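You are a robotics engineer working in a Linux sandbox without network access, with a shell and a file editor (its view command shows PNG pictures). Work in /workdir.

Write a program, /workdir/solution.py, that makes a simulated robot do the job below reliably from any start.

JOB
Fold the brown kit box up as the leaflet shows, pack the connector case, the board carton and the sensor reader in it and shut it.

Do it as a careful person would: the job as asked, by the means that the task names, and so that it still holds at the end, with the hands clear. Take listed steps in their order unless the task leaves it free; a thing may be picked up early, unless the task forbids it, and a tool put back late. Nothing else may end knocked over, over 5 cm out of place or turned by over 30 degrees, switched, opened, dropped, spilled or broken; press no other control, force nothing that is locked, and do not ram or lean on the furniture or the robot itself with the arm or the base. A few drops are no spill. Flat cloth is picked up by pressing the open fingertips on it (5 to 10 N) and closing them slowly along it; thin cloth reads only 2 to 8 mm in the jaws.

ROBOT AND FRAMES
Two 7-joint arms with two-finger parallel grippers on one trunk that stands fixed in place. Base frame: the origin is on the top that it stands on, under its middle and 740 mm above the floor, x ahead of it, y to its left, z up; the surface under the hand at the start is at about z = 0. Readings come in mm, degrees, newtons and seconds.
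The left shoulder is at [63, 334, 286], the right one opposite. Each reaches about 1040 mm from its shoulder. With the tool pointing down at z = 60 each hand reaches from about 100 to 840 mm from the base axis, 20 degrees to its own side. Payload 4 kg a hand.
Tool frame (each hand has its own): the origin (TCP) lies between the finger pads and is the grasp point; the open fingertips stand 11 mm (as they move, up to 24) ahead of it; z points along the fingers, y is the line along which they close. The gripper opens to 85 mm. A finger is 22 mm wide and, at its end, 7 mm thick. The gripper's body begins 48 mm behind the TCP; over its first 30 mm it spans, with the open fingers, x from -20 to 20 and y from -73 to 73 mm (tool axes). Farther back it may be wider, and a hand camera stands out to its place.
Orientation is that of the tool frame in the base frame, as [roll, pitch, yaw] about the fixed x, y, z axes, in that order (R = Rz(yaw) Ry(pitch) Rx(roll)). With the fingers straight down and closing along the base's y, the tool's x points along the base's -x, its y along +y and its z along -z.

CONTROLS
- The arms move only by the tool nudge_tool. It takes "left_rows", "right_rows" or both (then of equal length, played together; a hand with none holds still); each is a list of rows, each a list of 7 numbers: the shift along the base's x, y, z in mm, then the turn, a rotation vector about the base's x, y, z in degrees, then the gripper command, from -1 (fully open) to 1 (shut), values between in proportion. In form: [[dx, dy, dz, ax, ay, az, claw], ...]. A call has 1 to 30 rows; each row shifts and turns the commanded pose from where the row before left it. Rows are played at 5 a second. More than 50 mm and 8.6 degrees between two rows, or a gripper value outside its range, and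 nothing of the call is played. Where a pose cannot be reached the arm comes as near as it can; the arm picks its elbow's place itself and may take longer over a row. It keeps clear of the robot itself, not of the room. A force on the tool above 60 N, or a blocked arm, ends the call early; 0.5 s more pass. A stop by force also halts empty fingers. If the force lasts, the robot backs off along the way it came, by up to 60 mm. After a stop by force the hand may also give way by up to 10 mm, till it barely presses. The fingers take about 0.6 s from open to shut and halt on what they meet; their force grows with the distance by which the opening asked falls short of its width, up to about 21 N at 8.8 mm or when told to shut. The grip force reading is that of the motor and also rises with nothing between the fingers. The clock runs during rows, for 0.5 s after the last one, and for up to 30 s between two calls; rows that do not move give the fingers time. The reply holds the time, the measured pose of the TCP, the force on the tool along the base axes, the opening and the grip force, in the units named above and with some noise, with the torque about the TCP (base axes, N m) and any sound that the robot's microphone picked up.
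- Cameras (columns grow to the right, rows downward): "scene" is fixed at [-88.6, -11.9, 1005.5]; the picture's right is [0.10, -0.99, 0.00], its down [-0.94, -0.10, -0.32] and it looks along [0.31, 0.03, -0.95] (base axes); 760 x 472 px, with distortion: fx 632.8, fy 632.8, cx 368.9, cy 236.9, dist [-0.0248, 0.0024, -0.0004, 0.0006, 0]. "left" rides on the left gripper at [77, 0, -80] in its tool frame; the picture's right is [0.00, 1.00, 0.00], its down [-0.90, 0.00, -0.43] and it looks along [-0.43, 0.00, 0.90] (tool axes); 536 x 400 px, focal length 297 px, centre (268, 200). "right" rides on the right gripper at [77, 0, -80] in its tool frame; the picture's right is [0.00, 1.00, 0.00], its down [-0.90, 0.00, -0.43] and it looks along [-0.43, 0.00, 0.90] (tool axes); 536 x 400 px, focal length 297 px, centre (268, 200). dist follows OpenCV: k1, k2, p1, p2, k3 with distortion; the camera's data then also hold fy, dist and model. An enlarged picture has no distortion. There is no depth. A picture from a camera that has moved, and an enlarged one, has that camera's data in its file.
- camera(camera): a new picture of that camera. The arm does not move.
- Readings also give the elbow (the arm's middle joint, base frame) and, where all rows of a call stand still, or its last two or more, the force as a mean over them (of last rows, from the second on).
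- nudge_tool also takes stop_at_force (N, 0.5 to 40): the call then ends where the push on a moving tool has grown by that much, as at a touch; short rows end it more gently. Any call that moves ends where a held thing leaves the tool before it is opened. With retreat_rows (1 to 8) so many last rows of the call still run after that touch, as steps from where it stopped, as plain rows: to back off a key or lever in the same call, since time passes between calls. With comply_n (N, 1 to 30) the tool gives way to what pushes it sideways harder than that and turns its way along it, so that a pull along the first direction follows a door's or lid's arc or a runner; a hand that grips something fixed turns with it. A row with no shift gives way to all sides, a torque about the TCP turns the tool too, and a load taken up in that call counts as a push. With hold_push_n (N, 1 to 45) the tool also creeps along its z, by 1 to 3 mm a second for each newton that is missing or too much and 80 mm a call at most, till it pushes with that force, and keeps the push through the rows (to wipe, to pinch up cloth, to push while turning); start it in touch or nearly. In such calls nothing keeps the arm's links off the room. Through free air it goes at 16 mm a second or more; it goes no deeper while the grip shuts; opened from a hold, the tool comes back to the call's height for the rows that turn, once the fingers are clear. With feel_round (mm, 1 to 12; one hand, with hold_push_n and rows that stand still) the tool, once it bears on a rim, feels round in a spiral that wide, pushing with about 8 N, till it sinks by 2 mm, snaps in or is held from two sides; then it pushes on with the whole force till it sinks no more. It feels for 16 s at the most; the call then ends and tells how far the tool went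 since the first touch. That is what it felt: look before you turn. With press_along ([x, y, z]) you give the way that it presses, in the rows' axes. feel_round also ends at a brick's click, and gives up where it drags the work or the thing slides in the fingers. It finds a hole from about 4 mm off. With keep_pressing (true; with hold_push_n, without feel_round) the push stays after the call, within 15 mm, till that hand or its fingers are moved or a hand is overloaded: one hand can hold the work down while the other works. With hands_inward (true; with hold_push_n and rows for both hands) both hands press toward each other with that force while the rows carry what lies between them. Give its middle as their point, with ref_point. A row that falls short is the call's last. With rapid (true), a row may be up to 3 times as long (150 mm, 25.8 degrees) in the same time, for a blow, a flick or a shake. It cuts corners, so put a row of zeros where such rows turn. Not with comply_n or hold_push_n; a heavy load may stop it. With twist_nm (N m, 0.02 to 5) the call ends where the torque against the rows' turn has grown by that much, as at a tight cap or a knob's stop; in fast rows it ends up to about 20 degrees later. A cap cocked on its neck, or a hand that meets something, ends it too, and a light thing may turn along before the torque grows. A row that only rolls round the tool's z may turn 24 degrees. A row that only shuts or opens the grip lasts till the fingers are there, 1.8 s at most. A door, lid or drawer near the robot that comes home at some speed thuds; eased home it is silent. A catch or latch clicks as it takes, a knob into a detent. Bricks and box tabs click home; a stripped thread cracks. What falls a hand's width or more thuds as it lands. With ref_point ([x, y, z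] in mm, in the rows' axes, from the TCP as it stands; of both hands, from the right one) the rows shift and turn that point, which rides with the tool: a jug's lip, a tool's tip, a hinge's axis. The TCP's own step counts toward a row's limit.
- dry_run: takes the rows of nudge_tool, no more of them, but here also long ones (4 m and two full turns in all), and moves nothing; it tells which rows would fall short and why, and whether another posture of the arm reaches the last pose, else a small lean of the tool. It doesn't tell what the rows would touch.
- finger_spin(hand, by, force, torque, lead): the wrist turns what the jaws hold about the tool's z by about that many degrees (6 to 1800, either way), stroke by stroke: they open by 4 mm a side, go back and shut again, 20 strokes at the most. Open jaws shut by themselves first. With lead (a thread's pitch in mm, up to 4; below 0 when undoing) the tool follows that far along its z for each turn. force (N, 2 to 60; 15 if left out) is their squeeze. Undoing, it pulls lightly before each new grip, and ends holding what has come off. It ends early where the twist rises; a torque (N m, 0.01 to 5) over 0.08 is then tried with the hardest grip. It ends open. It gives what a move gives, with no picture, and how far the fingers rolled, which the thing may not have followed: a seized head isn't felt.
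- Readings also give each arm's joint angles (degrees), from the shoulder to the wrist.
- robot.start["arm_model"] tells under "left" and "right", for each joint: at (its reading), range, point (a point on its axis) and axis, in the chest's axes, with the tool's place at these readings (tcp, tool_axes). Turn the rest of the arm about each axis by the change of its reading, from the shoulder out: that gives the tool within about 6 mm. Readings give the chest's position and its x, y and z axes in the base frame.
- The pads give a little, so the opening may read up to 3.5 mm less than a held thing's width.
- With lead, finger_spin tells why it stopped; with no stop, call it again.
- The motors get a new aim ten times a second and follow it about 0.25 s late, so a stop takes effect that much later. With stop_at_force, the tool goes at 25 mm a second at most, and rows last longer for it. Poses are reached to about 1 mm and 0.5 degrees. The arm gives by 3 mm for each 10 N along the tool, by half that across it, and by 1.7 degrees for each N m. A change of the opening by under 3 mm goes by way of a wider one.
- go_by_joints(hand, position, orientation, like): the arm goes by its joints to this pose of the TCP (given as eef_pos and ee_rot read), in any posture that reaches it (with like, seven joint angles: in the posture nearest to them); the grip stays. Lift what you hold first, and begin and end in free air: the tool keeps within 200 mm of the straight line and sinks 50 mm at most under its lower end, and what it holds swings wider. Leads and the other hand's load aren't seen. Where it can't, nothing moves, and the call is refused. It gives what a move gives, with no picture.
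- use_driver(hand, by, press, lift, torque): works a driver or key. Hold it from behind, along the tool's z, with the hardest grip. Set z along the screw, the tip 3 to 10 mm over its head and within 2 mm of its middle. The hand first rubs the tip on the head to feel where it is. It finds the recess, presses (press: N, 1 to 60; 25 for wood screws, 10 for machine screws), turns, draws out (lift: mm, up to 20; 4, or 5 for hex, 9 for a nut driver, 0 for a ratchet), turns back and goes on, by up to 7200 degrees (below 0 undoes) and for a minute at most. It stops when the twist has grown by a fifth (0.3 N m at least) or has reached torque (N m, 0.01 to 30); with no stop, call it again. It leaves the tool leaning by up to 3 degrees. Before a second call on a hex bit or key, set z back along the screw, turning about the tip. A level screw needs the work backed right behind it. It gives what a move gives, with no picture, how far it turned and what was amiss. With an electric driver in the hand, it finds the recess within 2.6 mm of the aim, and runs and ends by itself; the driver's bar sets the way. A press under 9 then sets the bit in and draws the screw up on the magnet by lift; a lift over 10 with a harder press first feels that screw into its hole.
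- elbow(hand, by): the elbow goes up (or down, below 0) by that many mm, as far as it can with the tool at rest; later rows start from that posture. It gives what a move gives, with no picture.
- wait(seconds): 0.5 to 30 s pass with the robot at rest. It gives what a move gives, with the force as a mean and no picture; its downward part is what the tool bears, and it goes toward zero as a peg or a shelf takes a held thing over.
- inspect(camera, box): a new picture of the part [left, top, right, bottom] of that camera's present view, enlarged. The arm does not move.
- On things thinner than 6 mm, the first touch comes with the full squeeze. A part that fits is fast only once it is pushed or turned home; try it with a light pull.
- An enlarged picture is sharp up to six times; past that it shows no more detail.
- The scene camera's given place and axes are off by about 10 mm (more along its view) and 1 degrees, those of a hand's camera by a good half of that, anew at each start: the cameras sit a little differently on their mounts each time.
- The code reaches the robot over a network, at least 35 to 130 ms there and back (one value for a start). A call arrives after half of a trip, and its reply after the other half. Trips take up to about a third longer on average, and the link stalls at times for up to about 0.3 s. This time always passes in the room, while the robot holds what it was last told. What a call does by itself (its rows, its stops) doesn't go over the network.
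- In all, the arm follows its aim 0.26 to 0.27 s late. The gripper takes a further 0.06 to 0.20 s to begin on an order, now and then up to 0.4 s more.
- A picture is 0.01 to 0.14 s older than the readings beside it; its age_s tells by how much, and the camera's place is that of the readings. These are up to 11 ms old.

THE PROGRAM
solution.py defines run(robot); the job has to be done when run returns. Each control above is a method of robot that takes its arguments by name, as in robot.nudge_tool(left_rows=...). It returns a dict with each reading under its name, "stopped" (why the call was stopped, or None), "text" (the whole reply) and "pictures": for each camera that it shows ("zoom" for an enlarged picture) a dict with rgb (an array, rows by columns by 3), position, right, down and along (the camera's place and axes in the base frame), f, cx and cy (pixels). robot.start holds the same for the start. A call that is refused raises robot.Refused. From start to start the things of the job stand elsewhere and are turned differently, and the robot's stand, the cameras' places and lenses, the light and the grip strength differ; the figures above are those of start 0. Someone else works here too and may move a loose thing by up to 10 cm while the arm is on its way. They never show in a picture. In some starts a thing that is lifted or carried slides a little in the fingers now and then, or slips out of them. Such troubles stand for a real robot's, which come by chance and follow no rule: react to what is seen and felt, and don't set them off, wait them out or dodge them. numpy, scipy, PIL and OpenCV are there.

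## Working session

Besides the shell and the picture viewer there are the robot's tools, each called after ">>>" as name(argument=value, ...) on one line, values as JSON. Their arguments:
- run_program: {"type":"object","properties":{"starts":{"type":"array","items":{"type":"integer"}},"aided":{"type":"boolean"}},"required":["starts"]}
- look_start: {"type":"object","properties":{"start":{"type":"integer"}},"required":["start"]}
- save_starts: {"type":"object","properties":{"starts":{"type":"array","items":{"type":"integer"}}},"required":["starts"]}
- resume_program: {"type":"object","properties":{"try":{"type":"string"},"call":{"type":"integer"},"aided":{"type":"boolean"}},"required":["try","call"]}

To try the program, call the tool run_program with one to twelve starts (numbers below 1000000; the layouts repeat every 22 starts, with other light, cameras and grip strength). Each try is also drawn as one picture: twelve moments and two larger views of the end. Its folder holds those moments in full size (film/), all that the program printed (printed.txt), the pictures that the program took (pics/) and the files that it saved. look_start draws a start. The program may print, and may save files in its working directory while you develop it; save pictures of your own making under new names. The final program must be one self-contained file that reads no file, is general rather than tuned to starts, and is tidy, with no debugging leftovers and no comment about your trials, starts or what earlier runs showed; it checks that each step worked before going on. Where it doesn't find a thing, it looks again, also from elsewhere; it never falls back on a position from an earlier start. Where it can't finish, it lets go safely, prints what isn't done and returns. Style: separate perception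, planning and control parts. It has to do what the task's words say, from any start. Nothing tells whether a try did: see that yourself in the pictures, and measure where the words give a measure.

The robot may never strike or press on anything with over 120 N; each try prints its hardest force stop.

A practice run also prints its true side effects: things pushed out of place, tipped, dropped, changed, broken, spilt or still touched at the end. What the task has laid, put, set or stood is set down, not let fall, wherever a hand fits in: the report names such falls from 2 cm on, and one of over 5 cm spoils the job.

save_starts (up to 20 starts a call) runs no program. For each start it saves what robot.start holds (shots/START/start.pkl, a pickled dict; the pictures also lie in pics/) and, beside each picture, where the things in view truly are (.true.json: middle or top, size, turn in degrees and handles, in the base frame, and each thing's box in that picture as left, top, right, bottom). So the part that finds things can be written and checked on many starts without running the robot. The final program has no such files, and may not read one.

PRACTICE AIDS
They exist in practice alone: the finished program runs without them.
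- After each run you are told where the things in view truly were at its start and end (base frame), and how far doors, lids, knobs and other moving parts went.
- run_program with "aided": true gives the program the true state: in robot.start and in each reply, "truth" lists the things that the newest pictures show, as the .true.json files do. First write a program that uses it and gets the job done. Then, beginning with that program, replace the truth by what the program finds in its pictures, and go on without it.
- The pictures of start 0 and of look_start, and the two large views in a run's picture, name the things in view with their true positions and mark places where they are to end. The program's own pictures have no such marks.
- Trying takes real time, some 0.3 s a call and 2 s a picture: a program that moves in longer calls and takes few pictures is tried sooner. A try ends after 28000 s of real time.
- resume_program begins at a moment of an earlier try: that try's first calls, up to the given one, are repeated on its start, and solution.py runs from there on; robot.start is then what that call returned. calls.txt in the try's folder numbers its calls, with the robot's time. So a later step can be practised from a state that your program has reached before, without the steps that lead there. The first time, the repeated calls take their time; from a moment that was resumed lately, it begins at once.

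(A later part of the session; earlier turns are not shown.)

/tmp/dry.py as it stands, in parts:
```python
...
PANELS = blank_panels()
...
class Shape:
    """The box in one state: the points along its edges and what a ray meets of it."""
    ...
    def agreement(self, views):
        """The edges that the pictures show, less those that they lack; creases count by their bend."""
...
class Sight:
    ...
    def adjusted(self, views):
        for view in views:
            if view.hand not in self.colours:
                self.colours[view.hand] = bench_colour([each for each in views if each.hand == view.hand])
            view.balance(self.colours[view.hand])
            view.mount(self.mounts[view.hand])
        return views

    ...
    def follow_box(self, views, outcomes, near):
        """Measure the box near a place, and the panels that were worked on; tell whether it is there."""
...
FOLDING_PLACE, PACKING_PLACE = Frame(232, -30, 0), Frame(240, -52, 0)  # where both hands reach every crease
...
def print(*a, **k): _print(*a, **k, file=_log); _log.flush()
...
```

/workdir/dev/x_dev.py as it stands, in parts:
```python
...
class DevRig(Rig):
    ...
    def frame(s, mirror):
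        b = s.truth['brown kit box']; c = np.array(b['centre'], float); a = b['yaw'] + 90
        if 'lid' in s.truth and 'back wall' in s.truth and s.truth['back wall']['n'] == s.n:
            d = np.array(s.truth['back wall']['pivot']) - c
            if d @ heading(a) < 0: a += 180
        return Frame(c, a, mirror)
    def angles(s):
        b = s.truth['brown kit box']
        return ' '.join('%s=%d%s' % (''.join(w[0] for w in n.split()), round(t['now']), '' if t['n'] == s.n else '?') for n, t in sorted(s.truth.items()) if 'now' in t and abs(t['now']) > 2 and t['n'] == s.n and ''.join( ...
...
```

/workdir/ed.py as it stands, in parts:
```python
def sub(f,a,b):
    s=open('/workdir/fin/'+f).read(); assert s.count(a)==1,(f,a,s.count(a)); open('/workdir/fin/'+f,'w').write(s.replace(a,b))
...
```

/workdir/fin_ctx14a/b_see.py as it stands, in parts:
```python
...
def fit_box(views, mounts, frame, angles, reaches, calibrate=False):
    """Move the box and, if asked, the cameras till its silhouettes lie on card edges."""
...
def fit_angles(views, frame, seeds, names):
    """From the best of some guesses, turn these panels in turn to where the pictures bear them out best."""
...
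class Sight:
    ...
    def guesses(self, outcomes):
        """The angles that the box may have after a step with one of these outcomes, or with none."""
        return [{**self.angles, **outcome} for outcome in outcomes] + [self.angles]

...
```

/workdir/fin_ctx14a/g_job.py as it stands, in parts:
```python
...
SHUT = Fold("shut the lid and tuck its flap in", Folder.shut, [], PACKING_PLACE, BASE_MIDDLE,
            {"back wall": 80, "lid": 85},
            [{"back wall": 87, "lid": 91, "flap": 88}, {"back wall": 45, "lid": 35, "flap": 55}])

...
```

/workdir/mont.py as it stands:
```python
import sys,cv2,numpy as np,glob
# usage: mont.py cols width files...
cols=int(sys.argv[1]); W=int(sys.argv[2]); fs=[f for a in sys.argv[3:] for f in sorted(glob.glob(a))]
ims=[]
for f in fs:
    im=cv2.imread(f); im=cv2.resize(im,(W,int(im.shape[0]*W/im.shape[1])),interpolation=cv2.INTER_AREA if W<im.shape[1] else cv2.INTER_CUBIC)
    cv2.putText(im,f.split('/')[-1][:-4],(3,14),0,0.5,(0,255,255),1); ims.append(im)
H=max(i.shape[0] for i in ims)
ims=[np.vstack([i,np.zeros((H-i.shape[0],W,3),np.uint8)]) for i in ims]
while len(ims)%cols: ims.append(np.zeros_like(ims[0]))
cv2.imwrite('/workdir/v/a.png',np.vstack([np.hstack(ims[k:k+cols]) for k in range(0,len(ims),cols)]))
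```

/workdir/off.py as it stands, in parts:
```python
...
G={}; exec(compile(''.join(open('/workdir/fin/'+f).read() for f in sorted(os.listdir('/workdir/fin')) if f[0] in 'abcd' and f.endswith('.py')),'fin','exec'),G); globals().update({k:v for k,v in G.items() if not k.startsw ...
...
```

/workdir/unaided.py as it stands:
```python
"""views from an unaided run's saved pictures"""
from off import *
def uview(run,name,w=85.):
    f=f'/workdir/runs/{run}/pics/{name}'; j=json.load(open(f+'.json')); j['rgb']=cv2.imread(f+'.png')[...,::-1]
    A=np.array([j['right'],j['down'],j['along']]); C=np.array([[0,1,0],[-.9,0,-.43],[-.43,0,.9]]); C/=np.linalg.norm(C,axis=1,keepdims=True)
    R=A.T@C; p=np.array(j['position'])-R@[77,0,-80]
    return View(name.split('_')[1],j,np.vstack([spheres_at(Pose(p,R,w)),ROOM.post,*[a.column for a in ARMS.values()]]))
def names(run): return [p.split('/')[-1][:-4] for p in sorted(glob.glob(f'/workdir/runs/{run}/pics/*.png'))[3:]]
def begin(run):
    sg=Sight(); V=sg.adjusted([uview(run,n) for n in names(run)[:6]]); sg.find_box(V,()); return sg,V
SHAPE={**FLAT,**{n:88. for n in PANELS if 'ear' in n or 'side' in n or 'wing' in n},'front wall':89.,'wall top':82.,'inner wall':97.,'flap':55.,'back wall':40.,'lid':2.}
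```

```bash
cd /workdir; cat runs/089_start145/calls.txt | tail -110 | awk '{printf "%s:%s@%d ",$1,substr($4,1,3),$2}'; ls runs/089_start145/pics/*.png | tail -32 | xargs -n1 basename | paste -sd' '; ls runs/089_start145/film
```

```text
459:go_@889 460:go_@896 461:nud@897 462:nud@900 463:cam@900 464:nud@902 465:nud@904 466:nud@909 467:nud@916 468:nud@917 469:nud@919 470:cam@919 471:go_@923 472:go_@925 473:nud@926 474:cam@926 475:cam@926 476:go_@932 477:go_@937 478:nud@938 479:cam@938 480:cam@938 481:nud@940 482:nud@941 483:nud@943 484:nud@947 485:nud@950 486:nud@951 487:nud@953 488:nud@954 489:nud@956 490:nud@957 491:nud@958 492:nud@959 493:nud@961 494:nud@962 495:nud@963 496:nud@965 497:nud@967 498:nud@968 499:nud@970 500:nud@971 501:nud@972 502:nud@973 503:go_@975 504:go_@978 505:nud@979 506:cam@979 507:cam@979 508:go_@986 509:nud@987 510:nud@991 511:cam@991 512:nud@993 513:nud@994 514:nud@995 515:nud@997 516:nud@999 517:nud@1000 518:go_@1002 519:go_@1003 520:nud@1004 521:cam@1005 522:cam@1005 523:nud@1006 524:go_@1016 525:go_@1025 526:nud@1027 527:cam@1027 528:cam@1027 529:go_@1033 530:go_@1038 531:nud@1039 532:cam@1039 533:cam@1039 534:go_@1045 535:go_@1050 536:nud@1051 537:cam@1051 538:cam@1051 539:go_@1065 540:go_@1075 541:nud@1076 542:cam@1076 543:cam@1076 544:go_@1081 545:go_@1087 546:nud@1088 547:cam@1088 548:cam@1088 549:go_@1094 550:go_@1099 551:nud@1100 552:cam@1100 553:cam@1100 554:go_@1115 555:go_@1122 556:nud@1123 557:cam@1124 558:cam@1124 559:go_@1129 560:go_@1135 561:nud@1136 562:cam@1136 563:cam@1136 564:go_@1142 565:go_@1147 566:nud@1148 567:cam@1148 568:cam@1148 503_left.png 508_left.png 509_right.png 515_right.png 522_right.png 526_left.png 527_right.png 532_right.png 533_left.png 559_left.png 560_right.png 565_right.png 575_left.png 576_right.png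 581_left.png 582_right.png 587_left.png 588_right.png 592_left.png 593_right.png 597_left.png 598_right.png 602_left.png 603_right.png 608_left.png 609_right.png 613_left.png 614_right.png 618_left.png 619_right.png 623_left.png 624_right.png
00_0s.png
01_40s.png
02_85s.png
03_127s.png
04_182s.png
05_265s.png
06_374s.png
07_515s.png
08_719s.png
09_841s.png
10_988s.png
11_1149s.png
```

View /workdir/runs/089_start145/film.png

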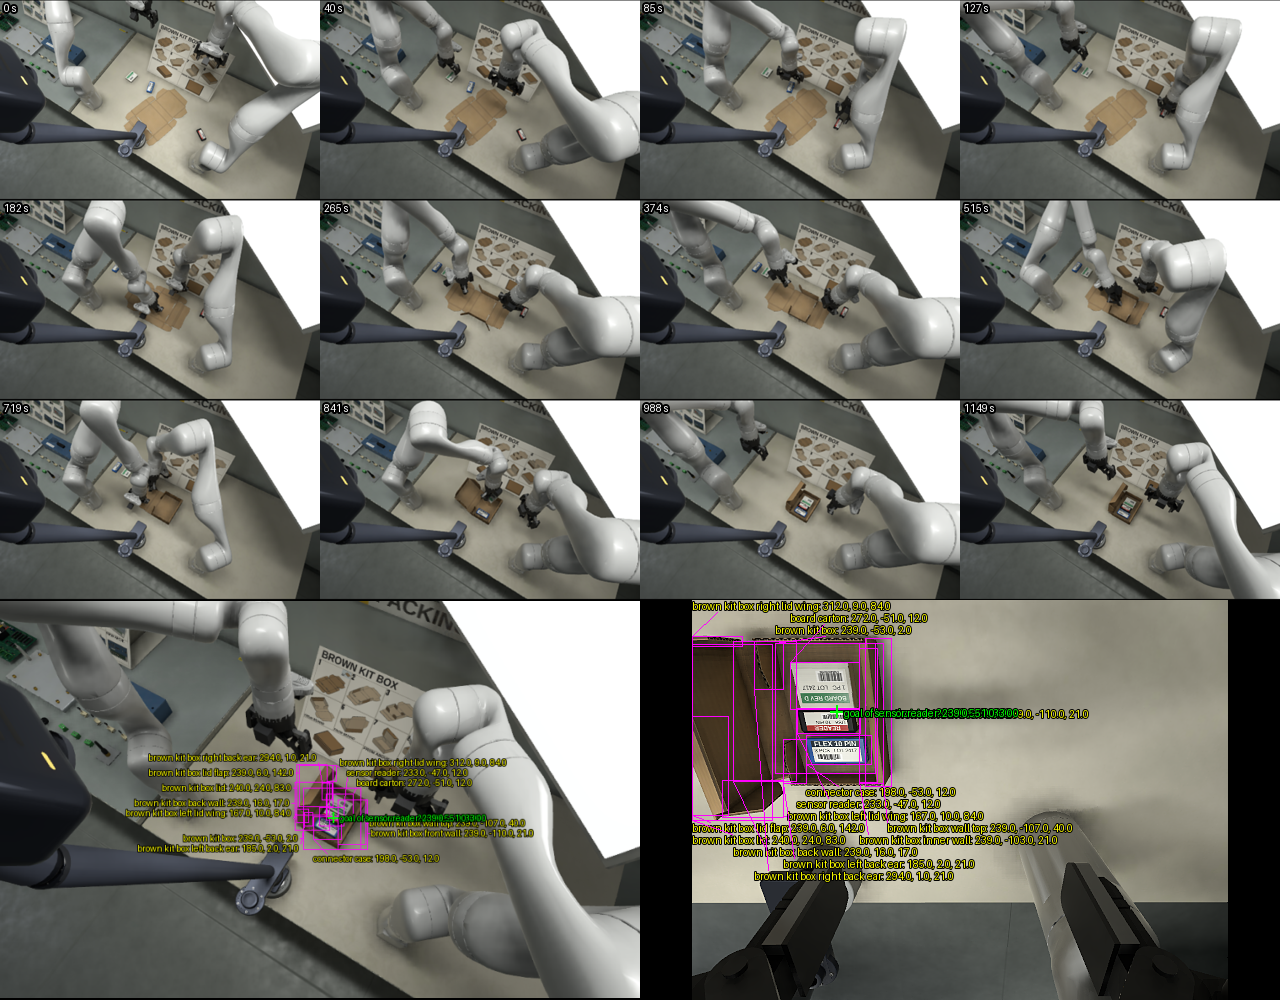

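```bash
cd /workdir && sed -n 1,400p fin/b_see.py | awk '/^def fit_item|^LABEL|^def item_/{exit} {print}' | head -300
```

```text
# --------------------------------------------------------------------------
# Perception
# --------------------------------------------------------------------------

BENCH = (-60.0, 400.0, -480.0, 560.0)  # where the things may lie: x from, x to, y from, y to
CARD_TINT = 0.3  # by how much log(red / blue) of card exceeds that of the bench
MOUNT_DOUBT = np.array([5.0, 5.0, 10.0, 0.7, 0.7, 0.7])  # of a camera's place and axes


class View:
    """One picture of a hand's camera, with the robot's body as spheres at that moment."""

    def __init__(self, hand, picture, body):
        self.hand = hand
        self.raw = self.rgb = cv2.GaussianBlur(np.asarray(picture["rgb"], np.float32), (0, 0), 0.7) + 2
        self.given = (np.array(picture["position"], float),
                      np.array([picture["right"], picture["down"], picture["along"]], float))
        self.f, self.middle = float(picture["f"]), np.array([picture["cx"], picture["cy"]], float)
        self.size = np.array(self.rgb.shape[1::-1])
        self.mount(np.zeros(6))
        self.body = body[np.linalg.norm(body[:, :3] - self.position, axis=1) > body[:, 3] + 12]

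    def balance(self, bench_colour):
        """Scale the colours so that the bench is grey."""
        self.rgb = self.raw / np.float32(bench_colour)
        self.logs = np.log(self.rgb + 6)

    def mount(self, correction):
        position, axes = self.given
        self.position, self.axes = position + correction[:3] @ axes, turn(correction[3:]) @ axes

    def project(self, points):
        local = (points - self.position) @ self.axes.T
        return self.middle + self.f * local[..., :2] / np.maximum(local[..., 2:], 1.0)

    def rays(self, pixels):
        flat = (pixels - self.middle) / self.f
        return unit(np.concatenate([flat, np.ones_like(flat[..., :1])], axis=-1) @ self.axes)

    def at_height(self, pixels, z):
        rays = self.rays(pixels)
        return self.position + rays * (z - self.position[2]) / np.minimum(rays[..., 2:], -1e-3)

    def sample(self, image, pixels):
        where = (pixels.reshape(len(pixels), -1, 2) - 0.5).astype(np.float32)
        values = cv2.remap(image, where, None, cv2.INTER_LINEAR, borderMode=cv2.BORDER_REPLICATE)
        return values.reshape(pixels.shape[:-1] + image.shape[2:])

    def shows(self, points, border=4):
        """Which points lie in the picture and not behind the robot."""
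        pixels = self.project(points)
        inside = ((pixels > border) & (pixels < self.size - border)).all(axis=1)
        offsets = points[inside] - self.position
        distance = np.linalg.norm(offsets, axis=1, keepdims=True)
        centres = self.body[:, :3] - self.position
        along = offsets / distance @ centres.T
        hidden = (along > 0) & (along < distance) & ((centres ** 2).sum(axis=1) - along ** 2 < self.body[:, 3] ** 2)
        inside[inside] = ~hidden.any(axis=1)
        return inside

    def from_above(self, image, grid):
        """The image at a grid of points, and where it tells anything."""
        return self.sample(image, self.project(grid)), self.shows(grid.reshape(-1, 3)).reshape(grid.shape[:2])


def bench_grid(step, z):
    x, y = np.meshgrid(np.arange(*BENCH[:2], step), np.arange(*BENCH[2:], step), indexing="ij")
    return np.dstack([x, y, np.full_like(x, z)])


def bench_colour(views):
    """The colour, with blue at 1, of what covers most of the bench's middle and is less red than card."""
    grid = bench_grid(10.0, 0.0)[12:-3, 15:-14]
    colours = np.vstack([colour[shown] for colour, shown in (view.from_above(view.raw, grid) for view in views)])
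    colours = colours / colours[:, 2:]
    low, high = np.percentile(colours[:, 0], [25, 45])
    return np.median(colours[(colours[:, 0] >= low) & (colours[:, 0] <= high)], axis=0)


def redness(rgb):
    """0 for the bench, 1 for card."""
    return np.log(rgb[..., 0] / rgb[..., 2]) / CARD_TINT


class Prism:
    """A convex outline with a height: its bounding planes, and points along its edges with their direction."""

    def __init__(self, outline, height, spacing):
        corners = np.array([(u, v, 0.0) for u, v in outline])
        self.height = height
        points, directions, planes = [], [], [(0, 0, -1, 0), (0, 0, 1, height)]
        for a, b in zip(corners, np.roll(corners, -1, axis=0)):
            count = int(np.linalg.norm(b - a) / spacing)
            points += list(np.linspace(a, b, 2 * count + 1)[1::2])
            directions += [unit(b - a)] * count
            normal = np.cross(unit(b - a), UP)
            normal *= np.sign(normal @ (a - corners.mean(axis=0)))
            planes.append((*normal, normal @ a))
        self.planes = np.array(planes, float)
        self.points = np.vstack([points, points + height * UP])
        self.directions = np.vstack([directions, directions])

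    def hit(self, placement, origin, rays):
        """How far along each ray it is met; infinite where it is not."""
        R, t = placement
        room = self.planes[:, 3] - self.planes[:, :3] @ ((origin - t) @ R)
        rate = rays @ R @ self.planes[:, :3].T
        at = room / np.where(np.abs(rate) < 1e-9, 1e-9, rate)
        enter, leave = np.where(rate < 0, at, -np.inf).max(axis=1), np.where(rate >= 0, at, np.inf).min(axis=1)
        return np.where((enter < leave) & (leave > 0), enter, np.inf)


PRISMS = {name: Prism(panel.outline, CARD, 5.0) for name, panel in PANELS.items()}


def crease_at(name, point):
    """The panel whose crease runs through a point of this one's edge; None where that edge is cut."""
    for each, panel in PANELS.items():
        if panel.parent and name in (each, panel.parent):
            if abs((point[:2] - panel.hinge) @ heading(panel.out)[:2]) < 1:
                return each
    return None


EDGE_CREASES = [crease_at(name, point) for name, prism in PRISMS.items() for point in prism.points]


def edge_normals(view, points, directions):
    """Pixels of points on edges, and the edges' normals in the picture."""
    pixels = view.project(points)
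    return pixels, unit((view.project(points + directions) - pixels)[:, ::-1] * [1, -1] + 1e-9)


def edge_contrast(view, pixels, normals):
    """From 0 for no edge to 1 for a clear one."""
    across = view.sample(view.logs, pixels + 1.2 * normals) - view.sample(view.logs, pixels - 1.2 * normals)
    return np.tanh(np.abs(across).sum(axis=-1) / 0.6)


class Shape:
    """The box in one state: the points along its edges and what a ray meets of it."""

    def __init__(self, frame, angles):
        self.angles, self.placed = angles, placements(frame, angles)
        parts = [(prism, *self.placed[name]) for name, prism in PRISMS.items()]
        self.points = np.vstack([prism.points @ R.T + t for prism, R, t in parts])
        self.directions = np.vstack([prism.directions @ R.T for prism, R, _ in parts])

    def depth(self, view, pixels):
        rays = view.rays(pixels)
        return np.min([prism.hit(self.placed[name], view.position, rays) for name, prism in PRISMS.items()], axis=0)

    def bares(self, view, points):
        """Which points are hidden neither by the robot nor by the card."""
        shown = view.shows(points)
        distance = np.linalg.norm(points[shown] - view.position, axis=1)
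        shown[shown] = self.depth(view, view.project(points[shown])) > distance - 0.7
        return shown

    def agreement(self, views):
        """The edges that the pictures show, less those that they lack; creases count by their bend."""
        weights = np.array([min(abs(self.angles[name]) / 180, 0.3) if name else 1.0 for name in EDGE_CREASES])
        total = 0.0
        for view in views:
            seen = self.bares(view, self.points)
            if seen.any():
                pixels, normals = edge_normals(view, self.points[seen], self.directions[seen])
                total += weights[seen] @ (edge_contrast(view, pixels, normals) - 0.45)
        return total

    def silhouette(self, view):
        """Indices, pixels and outward normals of the edge points that stand out against the bench."""
        index = np.flatnonzero(view.shows(self.points))
        pixels, normals = edge_normals(view, self.points[index], self.directions[index])
        free = [np.isinf(self.depth(view, pixels + 0.05 * sign * normals)) for sign in (1, -1)]
        normals[free[1]] *= -1
        keep = free[0] != free[1]
        for distance in (2.5, 5.0):
            keep &= np.isinf(self.depth(view, pixels + distance * normals))
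        return index[keep], pixels[keep], normals[keep]


def profiles(view, image, pixels, normals, reach):
    """The image along each normal in half pixels, averaged across it, and those offsets."""
    offsets = np.arange(-reach, reach + 0.25, 0.5)
    lines = pixels[:, None] + offsets[:, None] * normals[:, None]
    across = normals[:, None, ::-1] * [1, -1]
    return np.mean([view.sample(image, lines + k * across) for k in (-1.5, 0, 1.5)], axis=0), offsets


def card_edges(view, pixels, normals, reach):
    """How far along each normal the card gives way to the bench, and whether it does so clearly."""
    colour, offsets = profiles(view, view.rgb, pixels, normals, reach + 3)
    brown, red = colour[..., 0] - colour[..., 2], redness(colour)
    drop = brown[:, 4:-8] - brown[:, 8:-4]
    step = (red[:, :-12] > 0.55) & (red[:, 12:] < 0.45)
    offsets = offsets[6:-6]
    score = np.where(step, drop, 0) * np.exp(-(offsets / (1.5 * reach)) ** 2)
    rows, k = np.arange(len(pixels)), score[:, 1:-1].argmax(axis=1) + 1
    before, peak, after = drop[rows, k - 1], drop[rows, k], drop[rows, k + 1]
    fine = np.clip(0.5 * (after - before) / np.maximum(2 * peak - before - after, 1e-3), -1, 1)
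    return offsets[k] + 0.5 * fine, score[rows, k] > 0


def search_box(views, angles):
    """The place where the box's plan covers the most card and the least bench, and the best one that faces away."""
    step, half = 4.0, 62
    grid = bench_grid(step, CARD)
    votes, counts = np.zeros(grid.shape[:2]), np.zeros(grid.shape[:2])
    for view in views:
        colour, shown = view.from_above(view.rgb, grid)
        votes += shown * np.clip(4 * redness(colour) - 2, -1, 1)
        counts += shown
    card = (votes / np.maximum(counts, 1)).astype(np.float32)
    found = []
    for yaw in range(-180, 180, 3):
        plan = np.zeros((2 * half + 1, 2 * half + 1), np.float32)
        for name, (R, t) in placements(Frame(0, 0, yaw), angles).items():
            corners = np.array([(u, v, CREASE_Z) for u, v in PANELS[name].outline]) @ R.T + t
            cv2.fillConvexPoly(plan, np.int32((corners[:, 1::-1] / step + half) * 16), 1.0, shift=4)
        score = cv2.filter2D(card, -1, plan, borderType=cv2.BORDER_CONSTANT)
        i, j = np.unravel_index(score.argmax(), score.shape)
        found.append((score[i, j], Frame(*grid[i, j, :2], yaw)))
    best, *rest = (frame for _, frame in sorted(found, key=lambda entry: -entry[0]))
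    return [best, next(frame for frame in rest if abs(wrap(frame.yaw - best.yaw)) > 90)]


Fit = namedtuple("Fit", "frame found support")  # the number and the share of silhouette points that are in place


def fit_box(views, mounts, frame, angles, reaches, calibrate=False):
    """Move the box and, if asked, the cameras till its silhouettes lie on card edges."""
    x = prior = np.r_[frame.centre[:2], frame.yaw]
    spread, own = np.array([30.0, 30.0, 10.0]), Shape(Frame(0, 0, 0), angles).points
    if calibrate:
        x, prior = np.r_[x, mounts[LEFT], mounts[RIGHT]], np.r_[x, np.zeros(12)]
        spread = np.r_[spread, MOUNT_DOUBT, MOUNT_DOUBT]

    def state(x):
        if calibrate:
            mounts.update({LEFT: x[3:9].copy(), RIGHT: x[9:].copy()})
        for view in views:
            view.mount(mounts[view.hand])
        return Frame(*x[:3])

    def misses(x, matches):
        points = state(x).world(own)
        return np.concatenate([((view.project(points[index]) - found) * normals).sum(axis=1)
                               for view, index, found, normals in matches])

    def cost(x, matches, scale):
        miss = misses(x, matches)
        return np.r_[0.5 * np.sign(miss) * scale * np.sqrt(np.log1p((miss / scale) ** 2)), (x - prior) / spread]

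    for reach in reaches:
        shape, matches, total = Shape(state(x), angles), [], 0
        for view in views:
            index, pixels, normals = shape.silhouette(view)
            if len(index):
                offsets, clear = card_edges(view, pixels, normals, reach)
                matches.append((view, index[clear], (pixels + offsets[:, None] * normals)[clear], normals[clear]))
                total += len(index)
        if sum(len(match[1]) for match in matches) < 10:
            return Fit(frame, 0, float(total < 25))
        x = least_squares(cost, x, x_scale=spread, max_nfev=6, args=(matches, max(0.6, reach / 5))).x
    found = int((np.abs(misses(x, matches)) < 2.5).sum())
    return Fit(state(x), found, found / total)


def fit_angles(views, frame, seeds, names):
    """From the best of some guesses, turn these panels in turn to where the pictures bear them out best."""
    def merit(angles):
        doubt = min(sum(min(abs(angles[name] - seed[name]), 25) for name in names) for seed in seeds)
        return Shape(frame, angles).agreement(views) - 0.25 * doubt
    best = max(seeds, key=merit)
    for step in (5, 2):
        for name in names:
            lowest = -60 if name.endswith(" ear") else 0
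            choices = range(lowest, 106, step) if step > 2 else best[name] + np.arange(-4, 5, step)
            best = max([best] + [{**best, name: float(angle)} for angle in choices], key=merit)
    return best


# label: its half sizes; band: its width; hue: which channel exceeds which, and by how much
Face = namedtuple("Face", "body label band band_colour hue")
FACES = {"connector case": Face((40, 85, 170), (13.3, 29.0), 7.8, (60, 70, 85), (2, 0, 0.4)),
         "board carton": Face((195, 195, 195), (18.0, 27.0), 10.7, (65, 150, 90), (1, 0, 0.3)),
         "sensor reader": Face((35, 35, 35), (10.7, 24.5), 6.4, (175, 65, 60), (0, 1, 0.55))}
```

```bash
cd /workdir && awk '/^class Sight/,0' fin/b_see.py; cat off.py | head -30; P=runs/089_start145/pics; python3 mont.py 3 420 $P/526_left.png $P/532_right.png $P/533_left.png $P/559_left.png $P/560_right.png $P/565_right.png $P/575_left.png $P/576_right.png $P/527_right.png
```

```text
class Sight:
    """What the pictures have told of the things."""

    def __init__(self):
        self.mounts, self.colours = {hand: np.zeros(6) for hand in HANDS}, {}
        self.box, self.angles, self.items = None, dict.fromkeys(PANELS, 0.0), dict.fromkeys(ITEMS)

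    def adjusted(self, views):
        for view in views:
            if view.hand not in self.colours:
                self.colours[view.hand] = bench_colour([each for each in views if each.hand == view.hand])
            view.balance(self.colours[view.hand])
            view.mount(self.mounts[view.hand])
        return views

    def floor(self, point):
        return CARD if off_card(self.box, self.angles, point) < 0 else 0.0

    def packed(self):
        return {name: frame for name, frame in self.items.items()
                if frame and self.angles["front wall"] > 60 and is_inside(self.box, name, frame)}

    def may_be_covered(self, name):
        """Whether an item is in the box with another one over it, or with another one lost."""
        others = [(each, frame) for each, frame in self.items.items() if each != name]
        return name in self.packed() and any(
            frame is None or (np.abs(self.items[name].local(item_points(each, frame, 0))[:, :2])
                              < np.array(ITEMS[name]) / 2).all(axis=1).any() for each, frame in others)

    def guesses(self, outcomes):
        """The angles that the box may have after a step with one of these outcomes, or with none."""
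        return [{**self.angles, **outcome} for outcome in outcomes] + [self.angles]

    def find_box(self, views, outcomes):
        """Search the whole bench for the box; the first sight of it also shows how the cameras sit."""
        fits = []
        for angles in self.guesses(outcomes):
            places = search_box(views, angles)
            fits += [fit_box(views, self.mounts, near, angles, (16, 10, 5, 3, 3), calibrate=not self.box)
                     for near in (places + [self.box] if self.box else places[:1])]
        return self.follow_box(views, outcomes, max(fits, key=lambda fit: fit.found * fit.support).frame)

    def follow_box(self, views, outcomes, near):
        """Measure the box near a place, and the panels that were worked on; tell whether it is there."""
        guesses = self.guesses(outcomes)
        fit = max((fit_box(views, self.mounts, near, angles, (14, 8, 4, 3)) for angles in guesses),
                  key=lambda fit: fit.found * fit.support)
        worked = [name for name in PANELS if any(name in outcome for outcome in outcomes)]
        angles = fit_angles(views, fit.frame, guesses, worked)
        fit = fit_box(views, self.mounts, fit.frame, angles, (4, 3))
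        if fit.support < 0.65 or fit.found < 50:
            return False
        for name, item in self.packed().items():
            x, y, _ = fit.frame.world(self.box.local(item.centre))
            self.items[name] = Frame(x, y, item.yaw + fit.frame.yaw - self.box.yaw)
        self.box, self.angles = fit.frame, angles
        return True

    def has_moved(self, views):
        fit = fit_box(views, self.mounts, self.box, self.angles, (8, 4))
        return fit.support < 0.28 or fit.found > 25 and fit.frame.apart(self.box, 100) > 6

    def measure_item(self, views, name, near):
        """In the box it may also lie on another one."""
        floor, shape = self.floor(near), Shape(self.box, self.angles)
        piled = floor > 0 and any(each != name for each in self.packed())
        return max((fit_item(views, shape, name, near, floor + k * ITEM_HEIGHT) for k in range(1 + piled)),
                   key=lambda fit: fit[1])

    def follow_item(self, views, name):
        """Measure an item where it was or where its colour shows; forget a place that is in full view and empty."""
        known = self.items[name]
        places = ([known.centre] if known else []) + item_marks(views, name)[:3]
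        fits = [self.measure_item(views, name, near) for near in places]
        frame, likeness = max(fits, key=lambda fit: fit[1], default=(None, 0))
        if likeness > 0.52:
            self.items[name] = frame
        elif known and likeness < 0.4 and not self.may_be_covered(name):
            top = item_points(name, known, self.floor(known.centre) + ITEM_HEIGHT)
            if any(Shape(self.box, self.angles).bares(view, top).all() for view in views):
                self.items[name] = None

    def follow_items(self, views):
        """Tell which items have no known place."""
        for name in ITEMS:
            self.follow_item(views, name)
        return [name for name, frame in self.items.items() if frame is None]


def off_card(frame, angles, point):
    """How far a point is from the plan of the panels that lie flat."""
    at = tuple(frame.local(point)[:2].tolist())
    flat = [name for name, (R, _) in placements(frame, angles).items() if R[2, 2] > 0.97]
    return min(-cv2.pointPolygonTest(np.float32(PANELS[name].outline), at, True) for name in flat)
"""offline helpers"""
import pickle,glob,json,time,sys,os,numpy as np,cv2
np.set_printoptions(precision=1,suppress=True,linewidth=200)
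G={}; exec(compile(''.join(open('/workdir/fin/'+f).read() for f in sorted(os.listdir('/workdir/fin')) if f[0] in 'abcd' and f.endswith('.py')),'fin','exec'),G); globals().update({k:v for k,v in G.items() if not k.startswith('__')})
from lay import things
st=pickle.load(open('/workdir/shots/6/start.pkl','rb'))
ROOM=Room(st); ARMS=ROOM.arms
def view(f):
    s=pickle.load(open(f,'rb')); body=np.vstack([ARMS[h].spheres(s['q'][h],s['pose'][h][2]) for h in HANDS]+[ARMS[h].column for h in HANDS]+[ROOM.post])
    v=View(s['cam'],s['pic'],body); v.s=s; return v
FLAT={n:0.0 for n in PANELS}
def draw(v,shape,scale=2):
    im=cv2.resize(np.clip(v.rgb[...,::-1],0,255).astype(np.uint8),None,fx=scale,fy=scale,interpolation=cv2.INTER_CUBIC)
    i,p,n=shape.silhouette(v)
    for a in p: cv2.circle(im,tuple(np.int32(a*scale*16-8).tolist()),16,(0,0,255),-1,shift=4)
    return im
```

View /workdir/v/a.png

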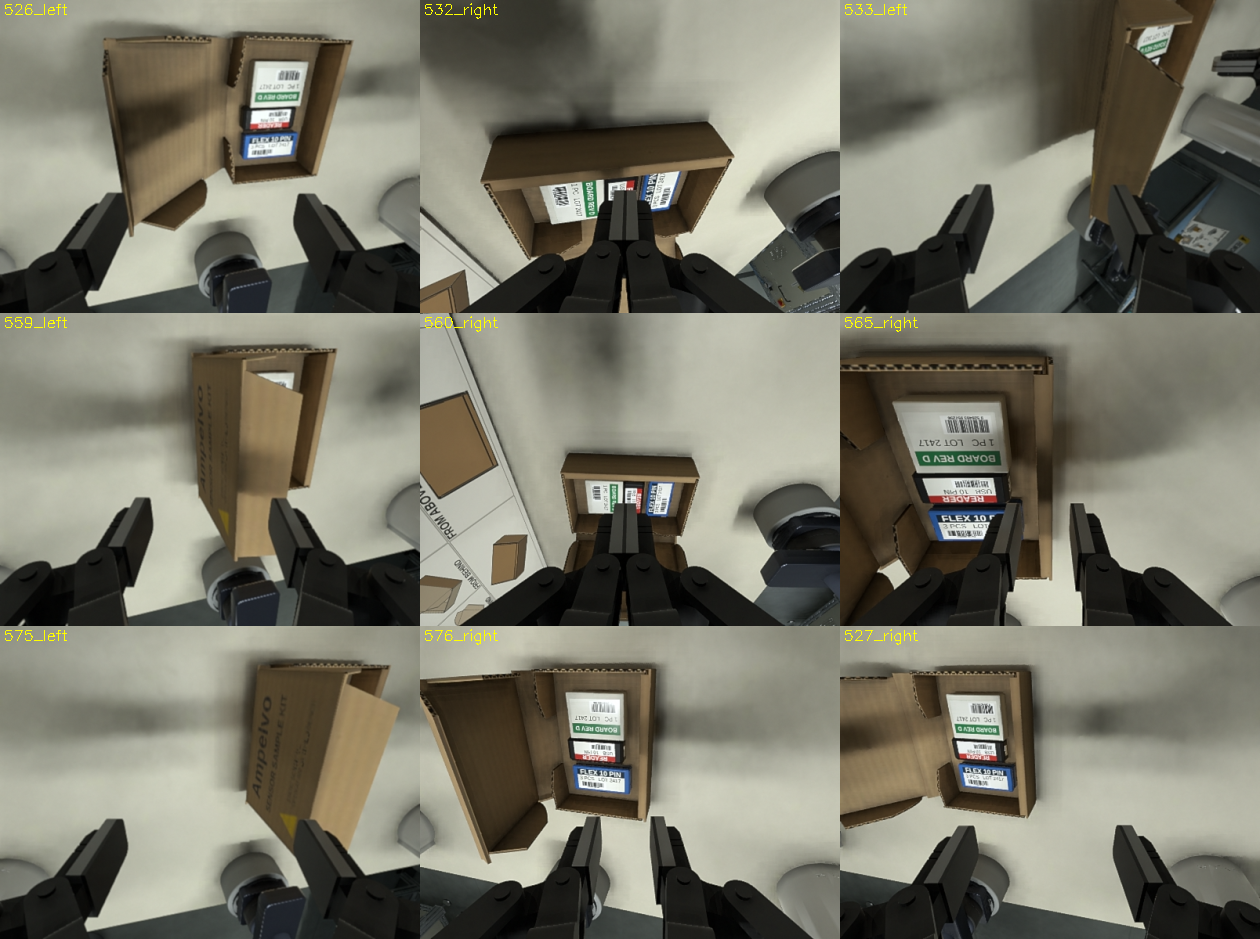

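```bash
cd /workdir && cat > t_145.py <<'E'
from unaided import *
run='089_start145'; sg,V=begin(run); print(sg.box.centre,sg.box.yaw,sg.mounts)
sg.angles=dict(SHAPE); sg.box=PACKING_PLACE
OUT=[{"back wall": 87, "lid": 91, "flap": 88}, {"back wall": 45, "lid": 35, "flap": 55}]
_f=G['fit_box']
def fb(*a,**k):
    r=_f(*a,**k); print('    fit',r.frame.centre[:2],round(r.frame.yaw,1),r.found,round(r.support,2),[round(a[3][n]) for n in OUT[0]]); return r
G['fit_box']=fb
def step(n,w,out,near=PACKING_PLACE):
    V=sg.adjusted([uview(run,a,b) for a,b in zip(n,w)]); print(n,sg.follow_box(V,out,near),[sg.angles[k] for k in OUT[0]]); return V
step(['526_left','527_right'],[53,71],[{"back wall": 41, "lid": 0}])
V=step(['559_left','560_right'],[62,0],OUT)
T={**sg.angles,'back wall':50.,'lid':45.,'flap':53.}
print('agree',Shape(sg.box,sg.angles).agreement(V),Shape(sg.box,T).agreement(V)); fb(V,sg.mounts,sg.box,T,(4,3))
V2=step(['575_left','576_right'],[85,26],[])
fb(V2,sg.mounts,PACKING_PLACE,T,(14,8,4,3))
E
python3 t_145.py
```

```text
[138.   -8.6   0. ] -108.44771577451284 {'left': array([ 0. ,  3.8, -2.6, -0.1,  0.3,  0.2]), 'right': array([ 2.4, -0.3, -1.6, -0.2,  0.1, -0.3])}
    fit [242.1 -51.3] -1.2 263 0.92 [41, 0, 55]
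    fit [242.1 -50.6] -1.2 262 0.91 [40, 2, 55]
    fit [242.1 -51.3] -1.2 263 0.92 [41, 0, 55]
['526_left', '527_right'] True [41, 0, 55.0]
    fit [241.1 -35.3] -1.6 179 0.71 [87, 91, 88]
    fit [241.1 -35.3] -1.6 186 0.66 [45, 35, 55]
    fit [241.1 -35.3] -1.6 190 0.65 [41, 0, 55]
    fit [241.1 -35.3] -1.6 179 0.71 [87, 91, 88]
['559_left', '560_right'] True [87, 91, 88]
agree 84.14678757190704 82.57908267163567
    fit [241.3 -35.5] -1.4 220 0.84 [50, 45, 53]
    fit [240.8 -52.7] -0.1 92 0.38 [87, 91, 88]
    fit [240.8 -52.8] -0.1 96 0.4 [87, 91, 88]
['575_left', '576_right'] False [87, 91, 88]
    fit [240.5 -53.3] 0.4 238 0.81 [50, 45, 53]
```

```bash
cd /workdir && cat > /tmp/e.py <<'E'
import sys; sys.path.insert(0,'/workdir')
from ed import *
sub('b_see.py','''        guesses = self.guesses(outcomes)
        fit = max((fit_box(views, self.mounts, near, angles, (14, 8, 4, 3)) for angles in guesses),
                  key=lambda fit: fit.found * fit.support)
        worked = [name for name in PANELS if any(name in outcome for outcome in outcomes)]
        angles = fit_angles(views, fit.frame, guesses, worked)
''','''        guesses = self.guesses(outcomes)
        fits = [fit_box(views, self.mounts, near, angles, (14, 8, 4, 3)) for angles in guesses]
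        fit = max(fits, key=worth)
        likely = [angles for angles, each in zip(guesses, fits) if worth(each) >= 0.8 * worth(fit)]
        worked = [name for name in PANELS if any(name in outcome for outcome in outcomes)]
        angles = fit_angles(views, fit.frame, likely, worked)
''')
sub('b_see.py','''max(fits, key=lambda fit: fit.found * fit.support).frame)''','''max(fits, key=worth).frame)''')
sub('b_see.py','''that are in place

''','''that are in place


def worth(fit):
    return fit.found * fit.support

''')
sub('g_job.py','''            {"back wall": 80, "lid": 85},
            [{"back wall": 87, "lid": 91, "flap": 88}, {"back wall": 45, "lid": 35, "flap": 55}])''','''            {"back wall": 80, "lid": 85}, [{"back wall": 87, "lid": 91, "flap": 88}]
            + [{"back wall": 49, "lid": sprung, "flap": 53} for sprung in (18, 27, 36, 45, 54)])''')
E
python3 /tmp/e.py; sed -i 's/^OUT=.*/OUT=[{"back wall": 87, "lid": 91, "flap": 88}]+[{"back wall": 49, "lid": s, "flap": 53} for s in (18,27,36,45,54)]/; s/\[{"back wall": 41, "lid": 0}\]/[{"back wall": 41, "lid": 0,"flap":50}]/' t_145.py; python3 t_145.py | grep -v "^    fit"
cp exp/rest.py exp/shut.py; echo "FROM = 'shut the lid and tuck its flap in'" >> exp/shut.py; ./mkfin.sh x_dev.py y_log.py ../exp/shut.py; cat t_look.py; ls runs/073_start8/*.pkl | wc -l; python3 t_pat.py 089_start145 | cut -c1-900
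```

```text
[138.   -8.6   0. ] -108.44771577451284 {'left': array([ 0. ,  3.8, -2.6, -0.1,  0.3,  0.2]), 'right': array([ 2.4, -0.3, -1.6, -0.2,  0.1, -0.3])}
['526_left', '527_right'] True [40.0, 2.0, 55.0]
['559_left', '560_right'] True [45.0, 54, 47.0]
agree 129.47436552503044 83.07943521729774
['575_left', '576_right'] True [45.0, 54, 47.0]
from data import *
import sys
def outcomes(tag):
    w=tag.split()
    if w[0]=='crease':
        n=' '.join(w[1:])
        if n.endswith('side'): return [{n:88,f'{w[1]} front ear':-39,f'{w[1]} back ear':-39}]
        return [{n:54 if n=='flap' else 88}]
    if w[0]=='ear': return [{' '.join(w[1:]):82,w[1]+' side':82}]
    if w[0]=='stand': return [{' '.join(w[1:]):88}]
    F=('front wall','wall top','inner wall')
    if w[0]=='roll_front': return [{**dict(zip(F,(89,80,99))),'far side':89,'near side':89,'far front ear':90,'near front ear':90}]+[dict(zip(F,a)) for a in((51,57,33),(36,1,1),(60,27,16))]
    if w[0]=='back_wall': return [{'back wall':41,'lid':0}]
    if w[0]=='shut': return [dict(zip(('back wall','lid','flap'),a)) for a in((87,91,88),(45,35,55))]
    return []
def ferr(f,t,per=360): return 'None' if f is None else '%.1f/%.1f'%(np.linalg.norm((f.centre-t.centre)[:2]),wrap(f.yaw-t.yaw,per))
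for run in sys.argv[1:]:
    print('==',run); angles=dict(FLAT); items=None
    files=sorted(glob.glob(f'runs/{run}/shot*.pkl')); G_=[]; last=None
    for f in files:
        d=pickle.load(open(f,'rb'))
        if last==(d['n']-1): G_[-1].append(f)
        else: G_.append([f])
        last=d['n']
    for g in G_:
        sg,V,s=load(g) if pickle.load(open(g[0],'rb'))['colours'] else (None,None,None)
        if sg is None: continue
        T=s['truth']; tb=tframe(T,'brown kit box'); ta=tangles(T); sg.angles=dict(angles); t0=time.time()
        sg.box=Frame(*s['box']); sg.items={n:tframe(T,n) for n in ITEMS}
        if s['site'].startswith('look'):
            o=outcomes(s['tag']); near=sg.box if sg.box.apart(tb,100)<20 else Frame(*(tb.centre[:2]+[3,-2]),tb.yaw+1)
            ok=sg.follow_box(V,o,near); angles=dict(sg.angles); t1=time.time()
            before=dict(sg.items); sg.follow_items(V)
            print(s['n'],s['tag'],'OK' if ok else 'LOST',ferr(sg.box,tb),' '.join('%s %d/%d'%(AB[n],angles[n],ta[n]) for n in PANELS if any(n in x for x in o)),'|',*[('-' if sg.items[n] is before[n] else ferr(sg.items[n],tframe(T,n),180)) for n in ITEMS],'%.0f+%.0fs'%(t1-t0,time.time()-t1))
        elif s['site'].startswith('confirm'):
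            sg.box=tb; fit=fit_box(V,sg.mounts,tb,sg.angles,(8,4))
            if sg.has_moved(V) or fit.support<0.7 or fit.frame.apart(tb,100)>3.5: print('   confirm',s['n'],s['tag'],sg.has_moved(V),fit.found,'%.2f %.1f'%(fit.support,fit.frame.apart(tb,100)))
        else:
            before=dict(sg.items); sg.box=tb; sg.follow_items(V)
            print('   item',s['n'],*[('-' if sg.items[n] is before[n] else ferr(sg.items[n],tframe(T,n),180)) for n in ITEMS])
113
089_start145 22:6 34:6 46:6 58:6 73:7 93:14 120:11 141:7 161:7 181:7 201:7 221:6 240:6 259:7 279:7 299:18 326:6 342:11 366:10 386:9 408:10 428:7 445:7 464:6 481:22 512:6
```

>>> resume_program(try="089_start145", call=475, aided=true)

```text
start 145: the program ran to its end; ended at 1026 s after 51 calls; force stops 0; side effects: none; picture: runs/090_start145/film.png
truly, at the start (base frame, mm): brown kit box middle [138.0, -8.0, 2.0], turned -108.0 degrees; connector case middle [306.0, 97.0, 9.0], turned 104.0 degrees; brown kit box inside top [139.0, -9.0, 3.0], turned -108.0 degrees; board carton middle [308.0, 235.0, 9.0], turned -98.0 degrees; sensor reader middle [199.0, -285.0, 9.0], turned -37.0 degrees; box leaflet middle [491.0, -30.0, 133.0], turned -90.0 degrees; brown kit box lid flap middle [341.0, -76.0, 2.0], turned to 0.0 degrees (shut 90.0, open 0.0); brown kit box lid middle [277.0, -55.0, 2.0], turned to -0.0 degrees (shut 90.0, open 0.0); brown kit box right lid wing middle [253.0, -137.0, 2.0], turned to 0.0 degrees (shut 90.0, open 0.0); brown kit box left lid wing middle [307.0, 26.0, 2.0], turned to 0.0 degrees (shut 90.0, open 0.0); brown kit box back wall middle [210.0, -32.0, 2.0], turned to -0.0 degrees (shut 90.0, open 0.0); brown kit box right back ear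 middle [179.0, -123.0, 2.0], turned to 0.0 degrees (shut 90.0, open 0.0); brown kit box left back ear middle [240.0, 59.0, 2.0], turned to 0.0 degrees (shut 90.0, open 0.0); brown kit box right side middle [107.0, -100.0, 2.0], turned to 0.0 degrees (shut 90.0, open 0.0); brown kit box left side middle [168.0, 83.0, 2.0], turned to 0.0 degrees (shut 90.0, open 0.0)
truly, at the end (base frame, mm): brown kit box inside top [241.0, -50.0, 3.0], turned -2.0 degrees; brown kit box wall top middle [239.0, -106.0, 41.0], turned to 83.5 degrees (shut 90.0, open 0.0); brown kit box lid flap middle [239.0, -97.0, 30.0], turned to 87.3 degrees (shut 90.0, open 0.0); brown kit box front wall middle [239.0, -109.0, 21.0], turned to 89.2 degrees (shut 90.0, open 0.0); brown kit box back wall middle [244.0, 6.0, 21.0], turned to 86.5 degrees (shut 90.0, open 0.0); brown kit box inner wall middle [239.0, -102.0, 22.0], turned to 95.5 degrees (shut 90.0, open 0.0); brown kit box right front ear middle [292.0, -108.0, 21.0], turned to 89.5 degrees (shut 90.0, open 0.0); brown kit box lid middle [242.0, -45.0, 43.0], turned to 91.2 degrees (shut 90.0, open 0.0); brown kit box right back ear middle [298.0, -1.0, 21.0], turned to 89.2 degrees (shut 90.0, open 0.0); brown kit box left lid wing middle [169.0, -45.0, 29.0], turned to 86.8 degrees (shut 90.0, open 0.0); brown kit box right lid wing middle [314.0, -51.0, 29.0], turned to 87.0 degrees (shut 90.0, open 0.0); brown kit box right side middle [318.0, -55.0, 21.0], turned to 89.2 degrees (shut 90.0, open 0.0); brown kit box left side middle [164.0, -49.0, 21.0], turned to 88.6 degrees (shut 90.0, open 0.0); box leaflet middle [491.0, -30.0, 133.0], turned -90.0 degrees
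truly, parts that move: brown kit box lid flap turns from 90 (shut) to 0 (open) degrees: 0 at the start, -0.1 to 101.8 on the way, 87.3 at the end; brown kit box lid turns from 90 (shut) to 0 (open) degrees: -0 at the start, -0.1 to 91.2 on the way, 91.2 at the end; brown kit box right lid wing turns from 90 (shut) to 0 (open) degrees: 0 at the start, -0.1 to 162.5 on the way, 87 at the end; brown kit box left lid wing turns from 90 (shut) to 0 (open) degrees: 0 at the start, -0.1 to 162.2 on the way, 86.8 at the end; brown kit box back wall turns from 90 (shut) to 0 (open) degrees: -0 at the start, -0.3 to 90.7 on the way, 86.5 at the end; brown kit box right back ear turns from 90 (shut) to 0 (open) degrees: 0 at the start, -78.6 to 160.8 on the way, 89.2 at the end; brown kit box left back ear turns from 90 (shut) to 0 (open) degrees: 0 at the start, -76.8 to 153 on the way, 89.1 at the end; brown kit box right side turns from 90 (shut) to 0 (open) degrees: 0 at the start, 0 to 160.9 on the way, 89.2 at the end
```

```bash
cd /workdir && head -1 runs/090_start145/log.txt | cut -c1-260; awk '/> shut/,0' runs/090_start145/log.txt | sed 's/ conn=([^)]*)//; s/ boar=([^)]*)//; s/ sens=([^)]*)//' | cut -c1-150; echo; for r in runs/073_start*; do echo $r $(awk '/> shut/{exit} {print}' $r/log.txt | grep -o " F=[0-9]*" | tail -1) $(grep "see box.* F [0-9]*/" $r/log.txt | head -1 | grep -o "F [0-9/]*"); done
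```

```text
FW=89 WT=83 IW=96 BW=40 L=2 F=52 fs=89 fw=86 fbe=85 ffe=90 nw=86 nbe=83 nfe=90 box=(241 -51 2 y-1) conn=(199 -49 12 y179) boar=(273 -49 12 y-1) sens=(235 -44 12 y-1)
> shut #19 t973 real 999
  #20 t980 shut:1657 J 
  #21 t985 shut:1657 J 
  #22 t987 shut:1657 l F0 0 1 w62 z100.5 r F1 0 0 w0 z63.7 
  see still n134 s0.74 d0.8
  #25 t989 shut:1658 l F0 0 -1 w62 z21.2 r F0 0 0 w0 z48.8 
  #26 t990 shut:1660 r F-1 -2 15 w0 z39.6 FW=90
  #27 t991 shut:1661 r F-2 -2 26 w0 z39.3 
  #28 t995 shut:1662 l F1 1 0 w62 z66.9 r F-2 0 26 w0 z39.2 BW=86 L=7 fbe=89 nbe=89
  #29 t998 shut:1663 l F1 3 0 w62 z52.4 r F-1 -2 25 w0 z39.1 BW=91 L=51 fbe=90 nbe=90
  #30 t1000 shut:1666 r F0 0 0 w0 z44.8 FW=89 L=49 box=(241 -55 2 y-2)
  #31 t1002 shut:1667 r F0 0 1 w0 z96.1 L=50 F=61
  #32 t1003 shut:1670 l F0 0 -1 w62 z52.0 r F1 -1 0 w0 z91.5 BW=90 L=52 F=68
  #33 t1004 shut:1670 l F0 1 0 w62 z51.1 r F-1 -2 2 w0 z81.9 BW=85 L=62 F=72 fbe=89 nbe=89
  #34 t1005 shut:1670 l F1 1 0 w62 z49.8 r F2 -2 2 w0 z71.6 BW=82 L=69 F=81 box=(241 -54 2 y-2)
  #35 t1006 shut:1670 l F0 1 -1 w62 z47.7 r F-1 -2 1 w0 z61.9 BW=84 L=73 F=84 fw=87 box=(241 -52 2 y-2)
  #36 t1008 shut:1670 l F-1 3 0 w62 z45.8 r F0 -3 2 w0 z50.7 BW=85 L=78 F=89 box=(241 -51 2 y-2)
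  #37 t1009 shut:1670 l F0 5 7 w63 z45.7 r F-1 -8 9 w0 z44.5 FW=91 L=79 F=91 box=(241 -51 1 y-2)
  #38 t1010 shut:1671 l F-1 5 5 w63 z42.7 r F0 -3 -1 w0 z41.8 FW=89 BW=86 L=82 F=94 box=(241 -51 2 y-2)
  #39 t1011 shut:1672 l F-1 4 4 w63 z42.5 r F0 0 0 w0 z42.8 F=92
  #40 t1012 shut:1673 l F0 0 0 w62 z38.4 L=90 F=88 nw=87 box=(241 -52 2 y-2) stopped in row 3 (left hand): the held thing left the tool
  #41 t1013 shut:1673 l F1 1 2 w62 z37.4 
  #42 t1015 shut:1674 l F3 0 2 w62 z37.3 r F0 0 0 w0 z61.9
  #43 t1017 shut:1675 r F-1 0 13 w0 z43.7 L=91
  #44 t1018 shut:1676 l F-1 0 0 w62 z86.8 r F0 -1 13 w0 z43.7 WT=84 F=87
  #45 t1019 shut:1677 r F1 -1 0 w0 z86.6 
  #46 t1021 attempt:1780 l F0 0 0 w62 z176.9 r F0 1 -1 w0 z168.5 
  #47 t1022 attempt:1780 J 
  #48 t1024 attempt:1780 J 
  #49 t1025 attempt:1780 l F0 0 0 w62 z162.2 r F0 0 0 w0 z155.5 
  see box 0.8/-0.4 n252 s1.00 BW 87/86 L 91/91 F 88/87
The box is folded, packed and shut.
END #51 t1025 real 1063 b=0 FW=89 WT=84 IW=96 BW=86 L=91 F=87 fs=89 fw=87 fbe=89 ffe=90 ns=88 nw=87 nbe=89 nfe=90

runs/073_start1 F=57 F 57/56
runs/073_start10 F=57 F 55/56
runs/073_start11 F=54 F 55/54
runs/073_start12 F=62 F 62/62
runs/073_start13 F=65 F 60/64
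runs/073_start14 F=61 F 62/60
runs/073_start15 F=61 F 60/61
runs/073_start18 F=56 F 56/55
runs/073_start19 F=57 F 58/57
runs/073_start20 F=56 F 55/56
runs/073_start21 F=56 F 58/56
runs/073_start8 F=54 F 58/56
```

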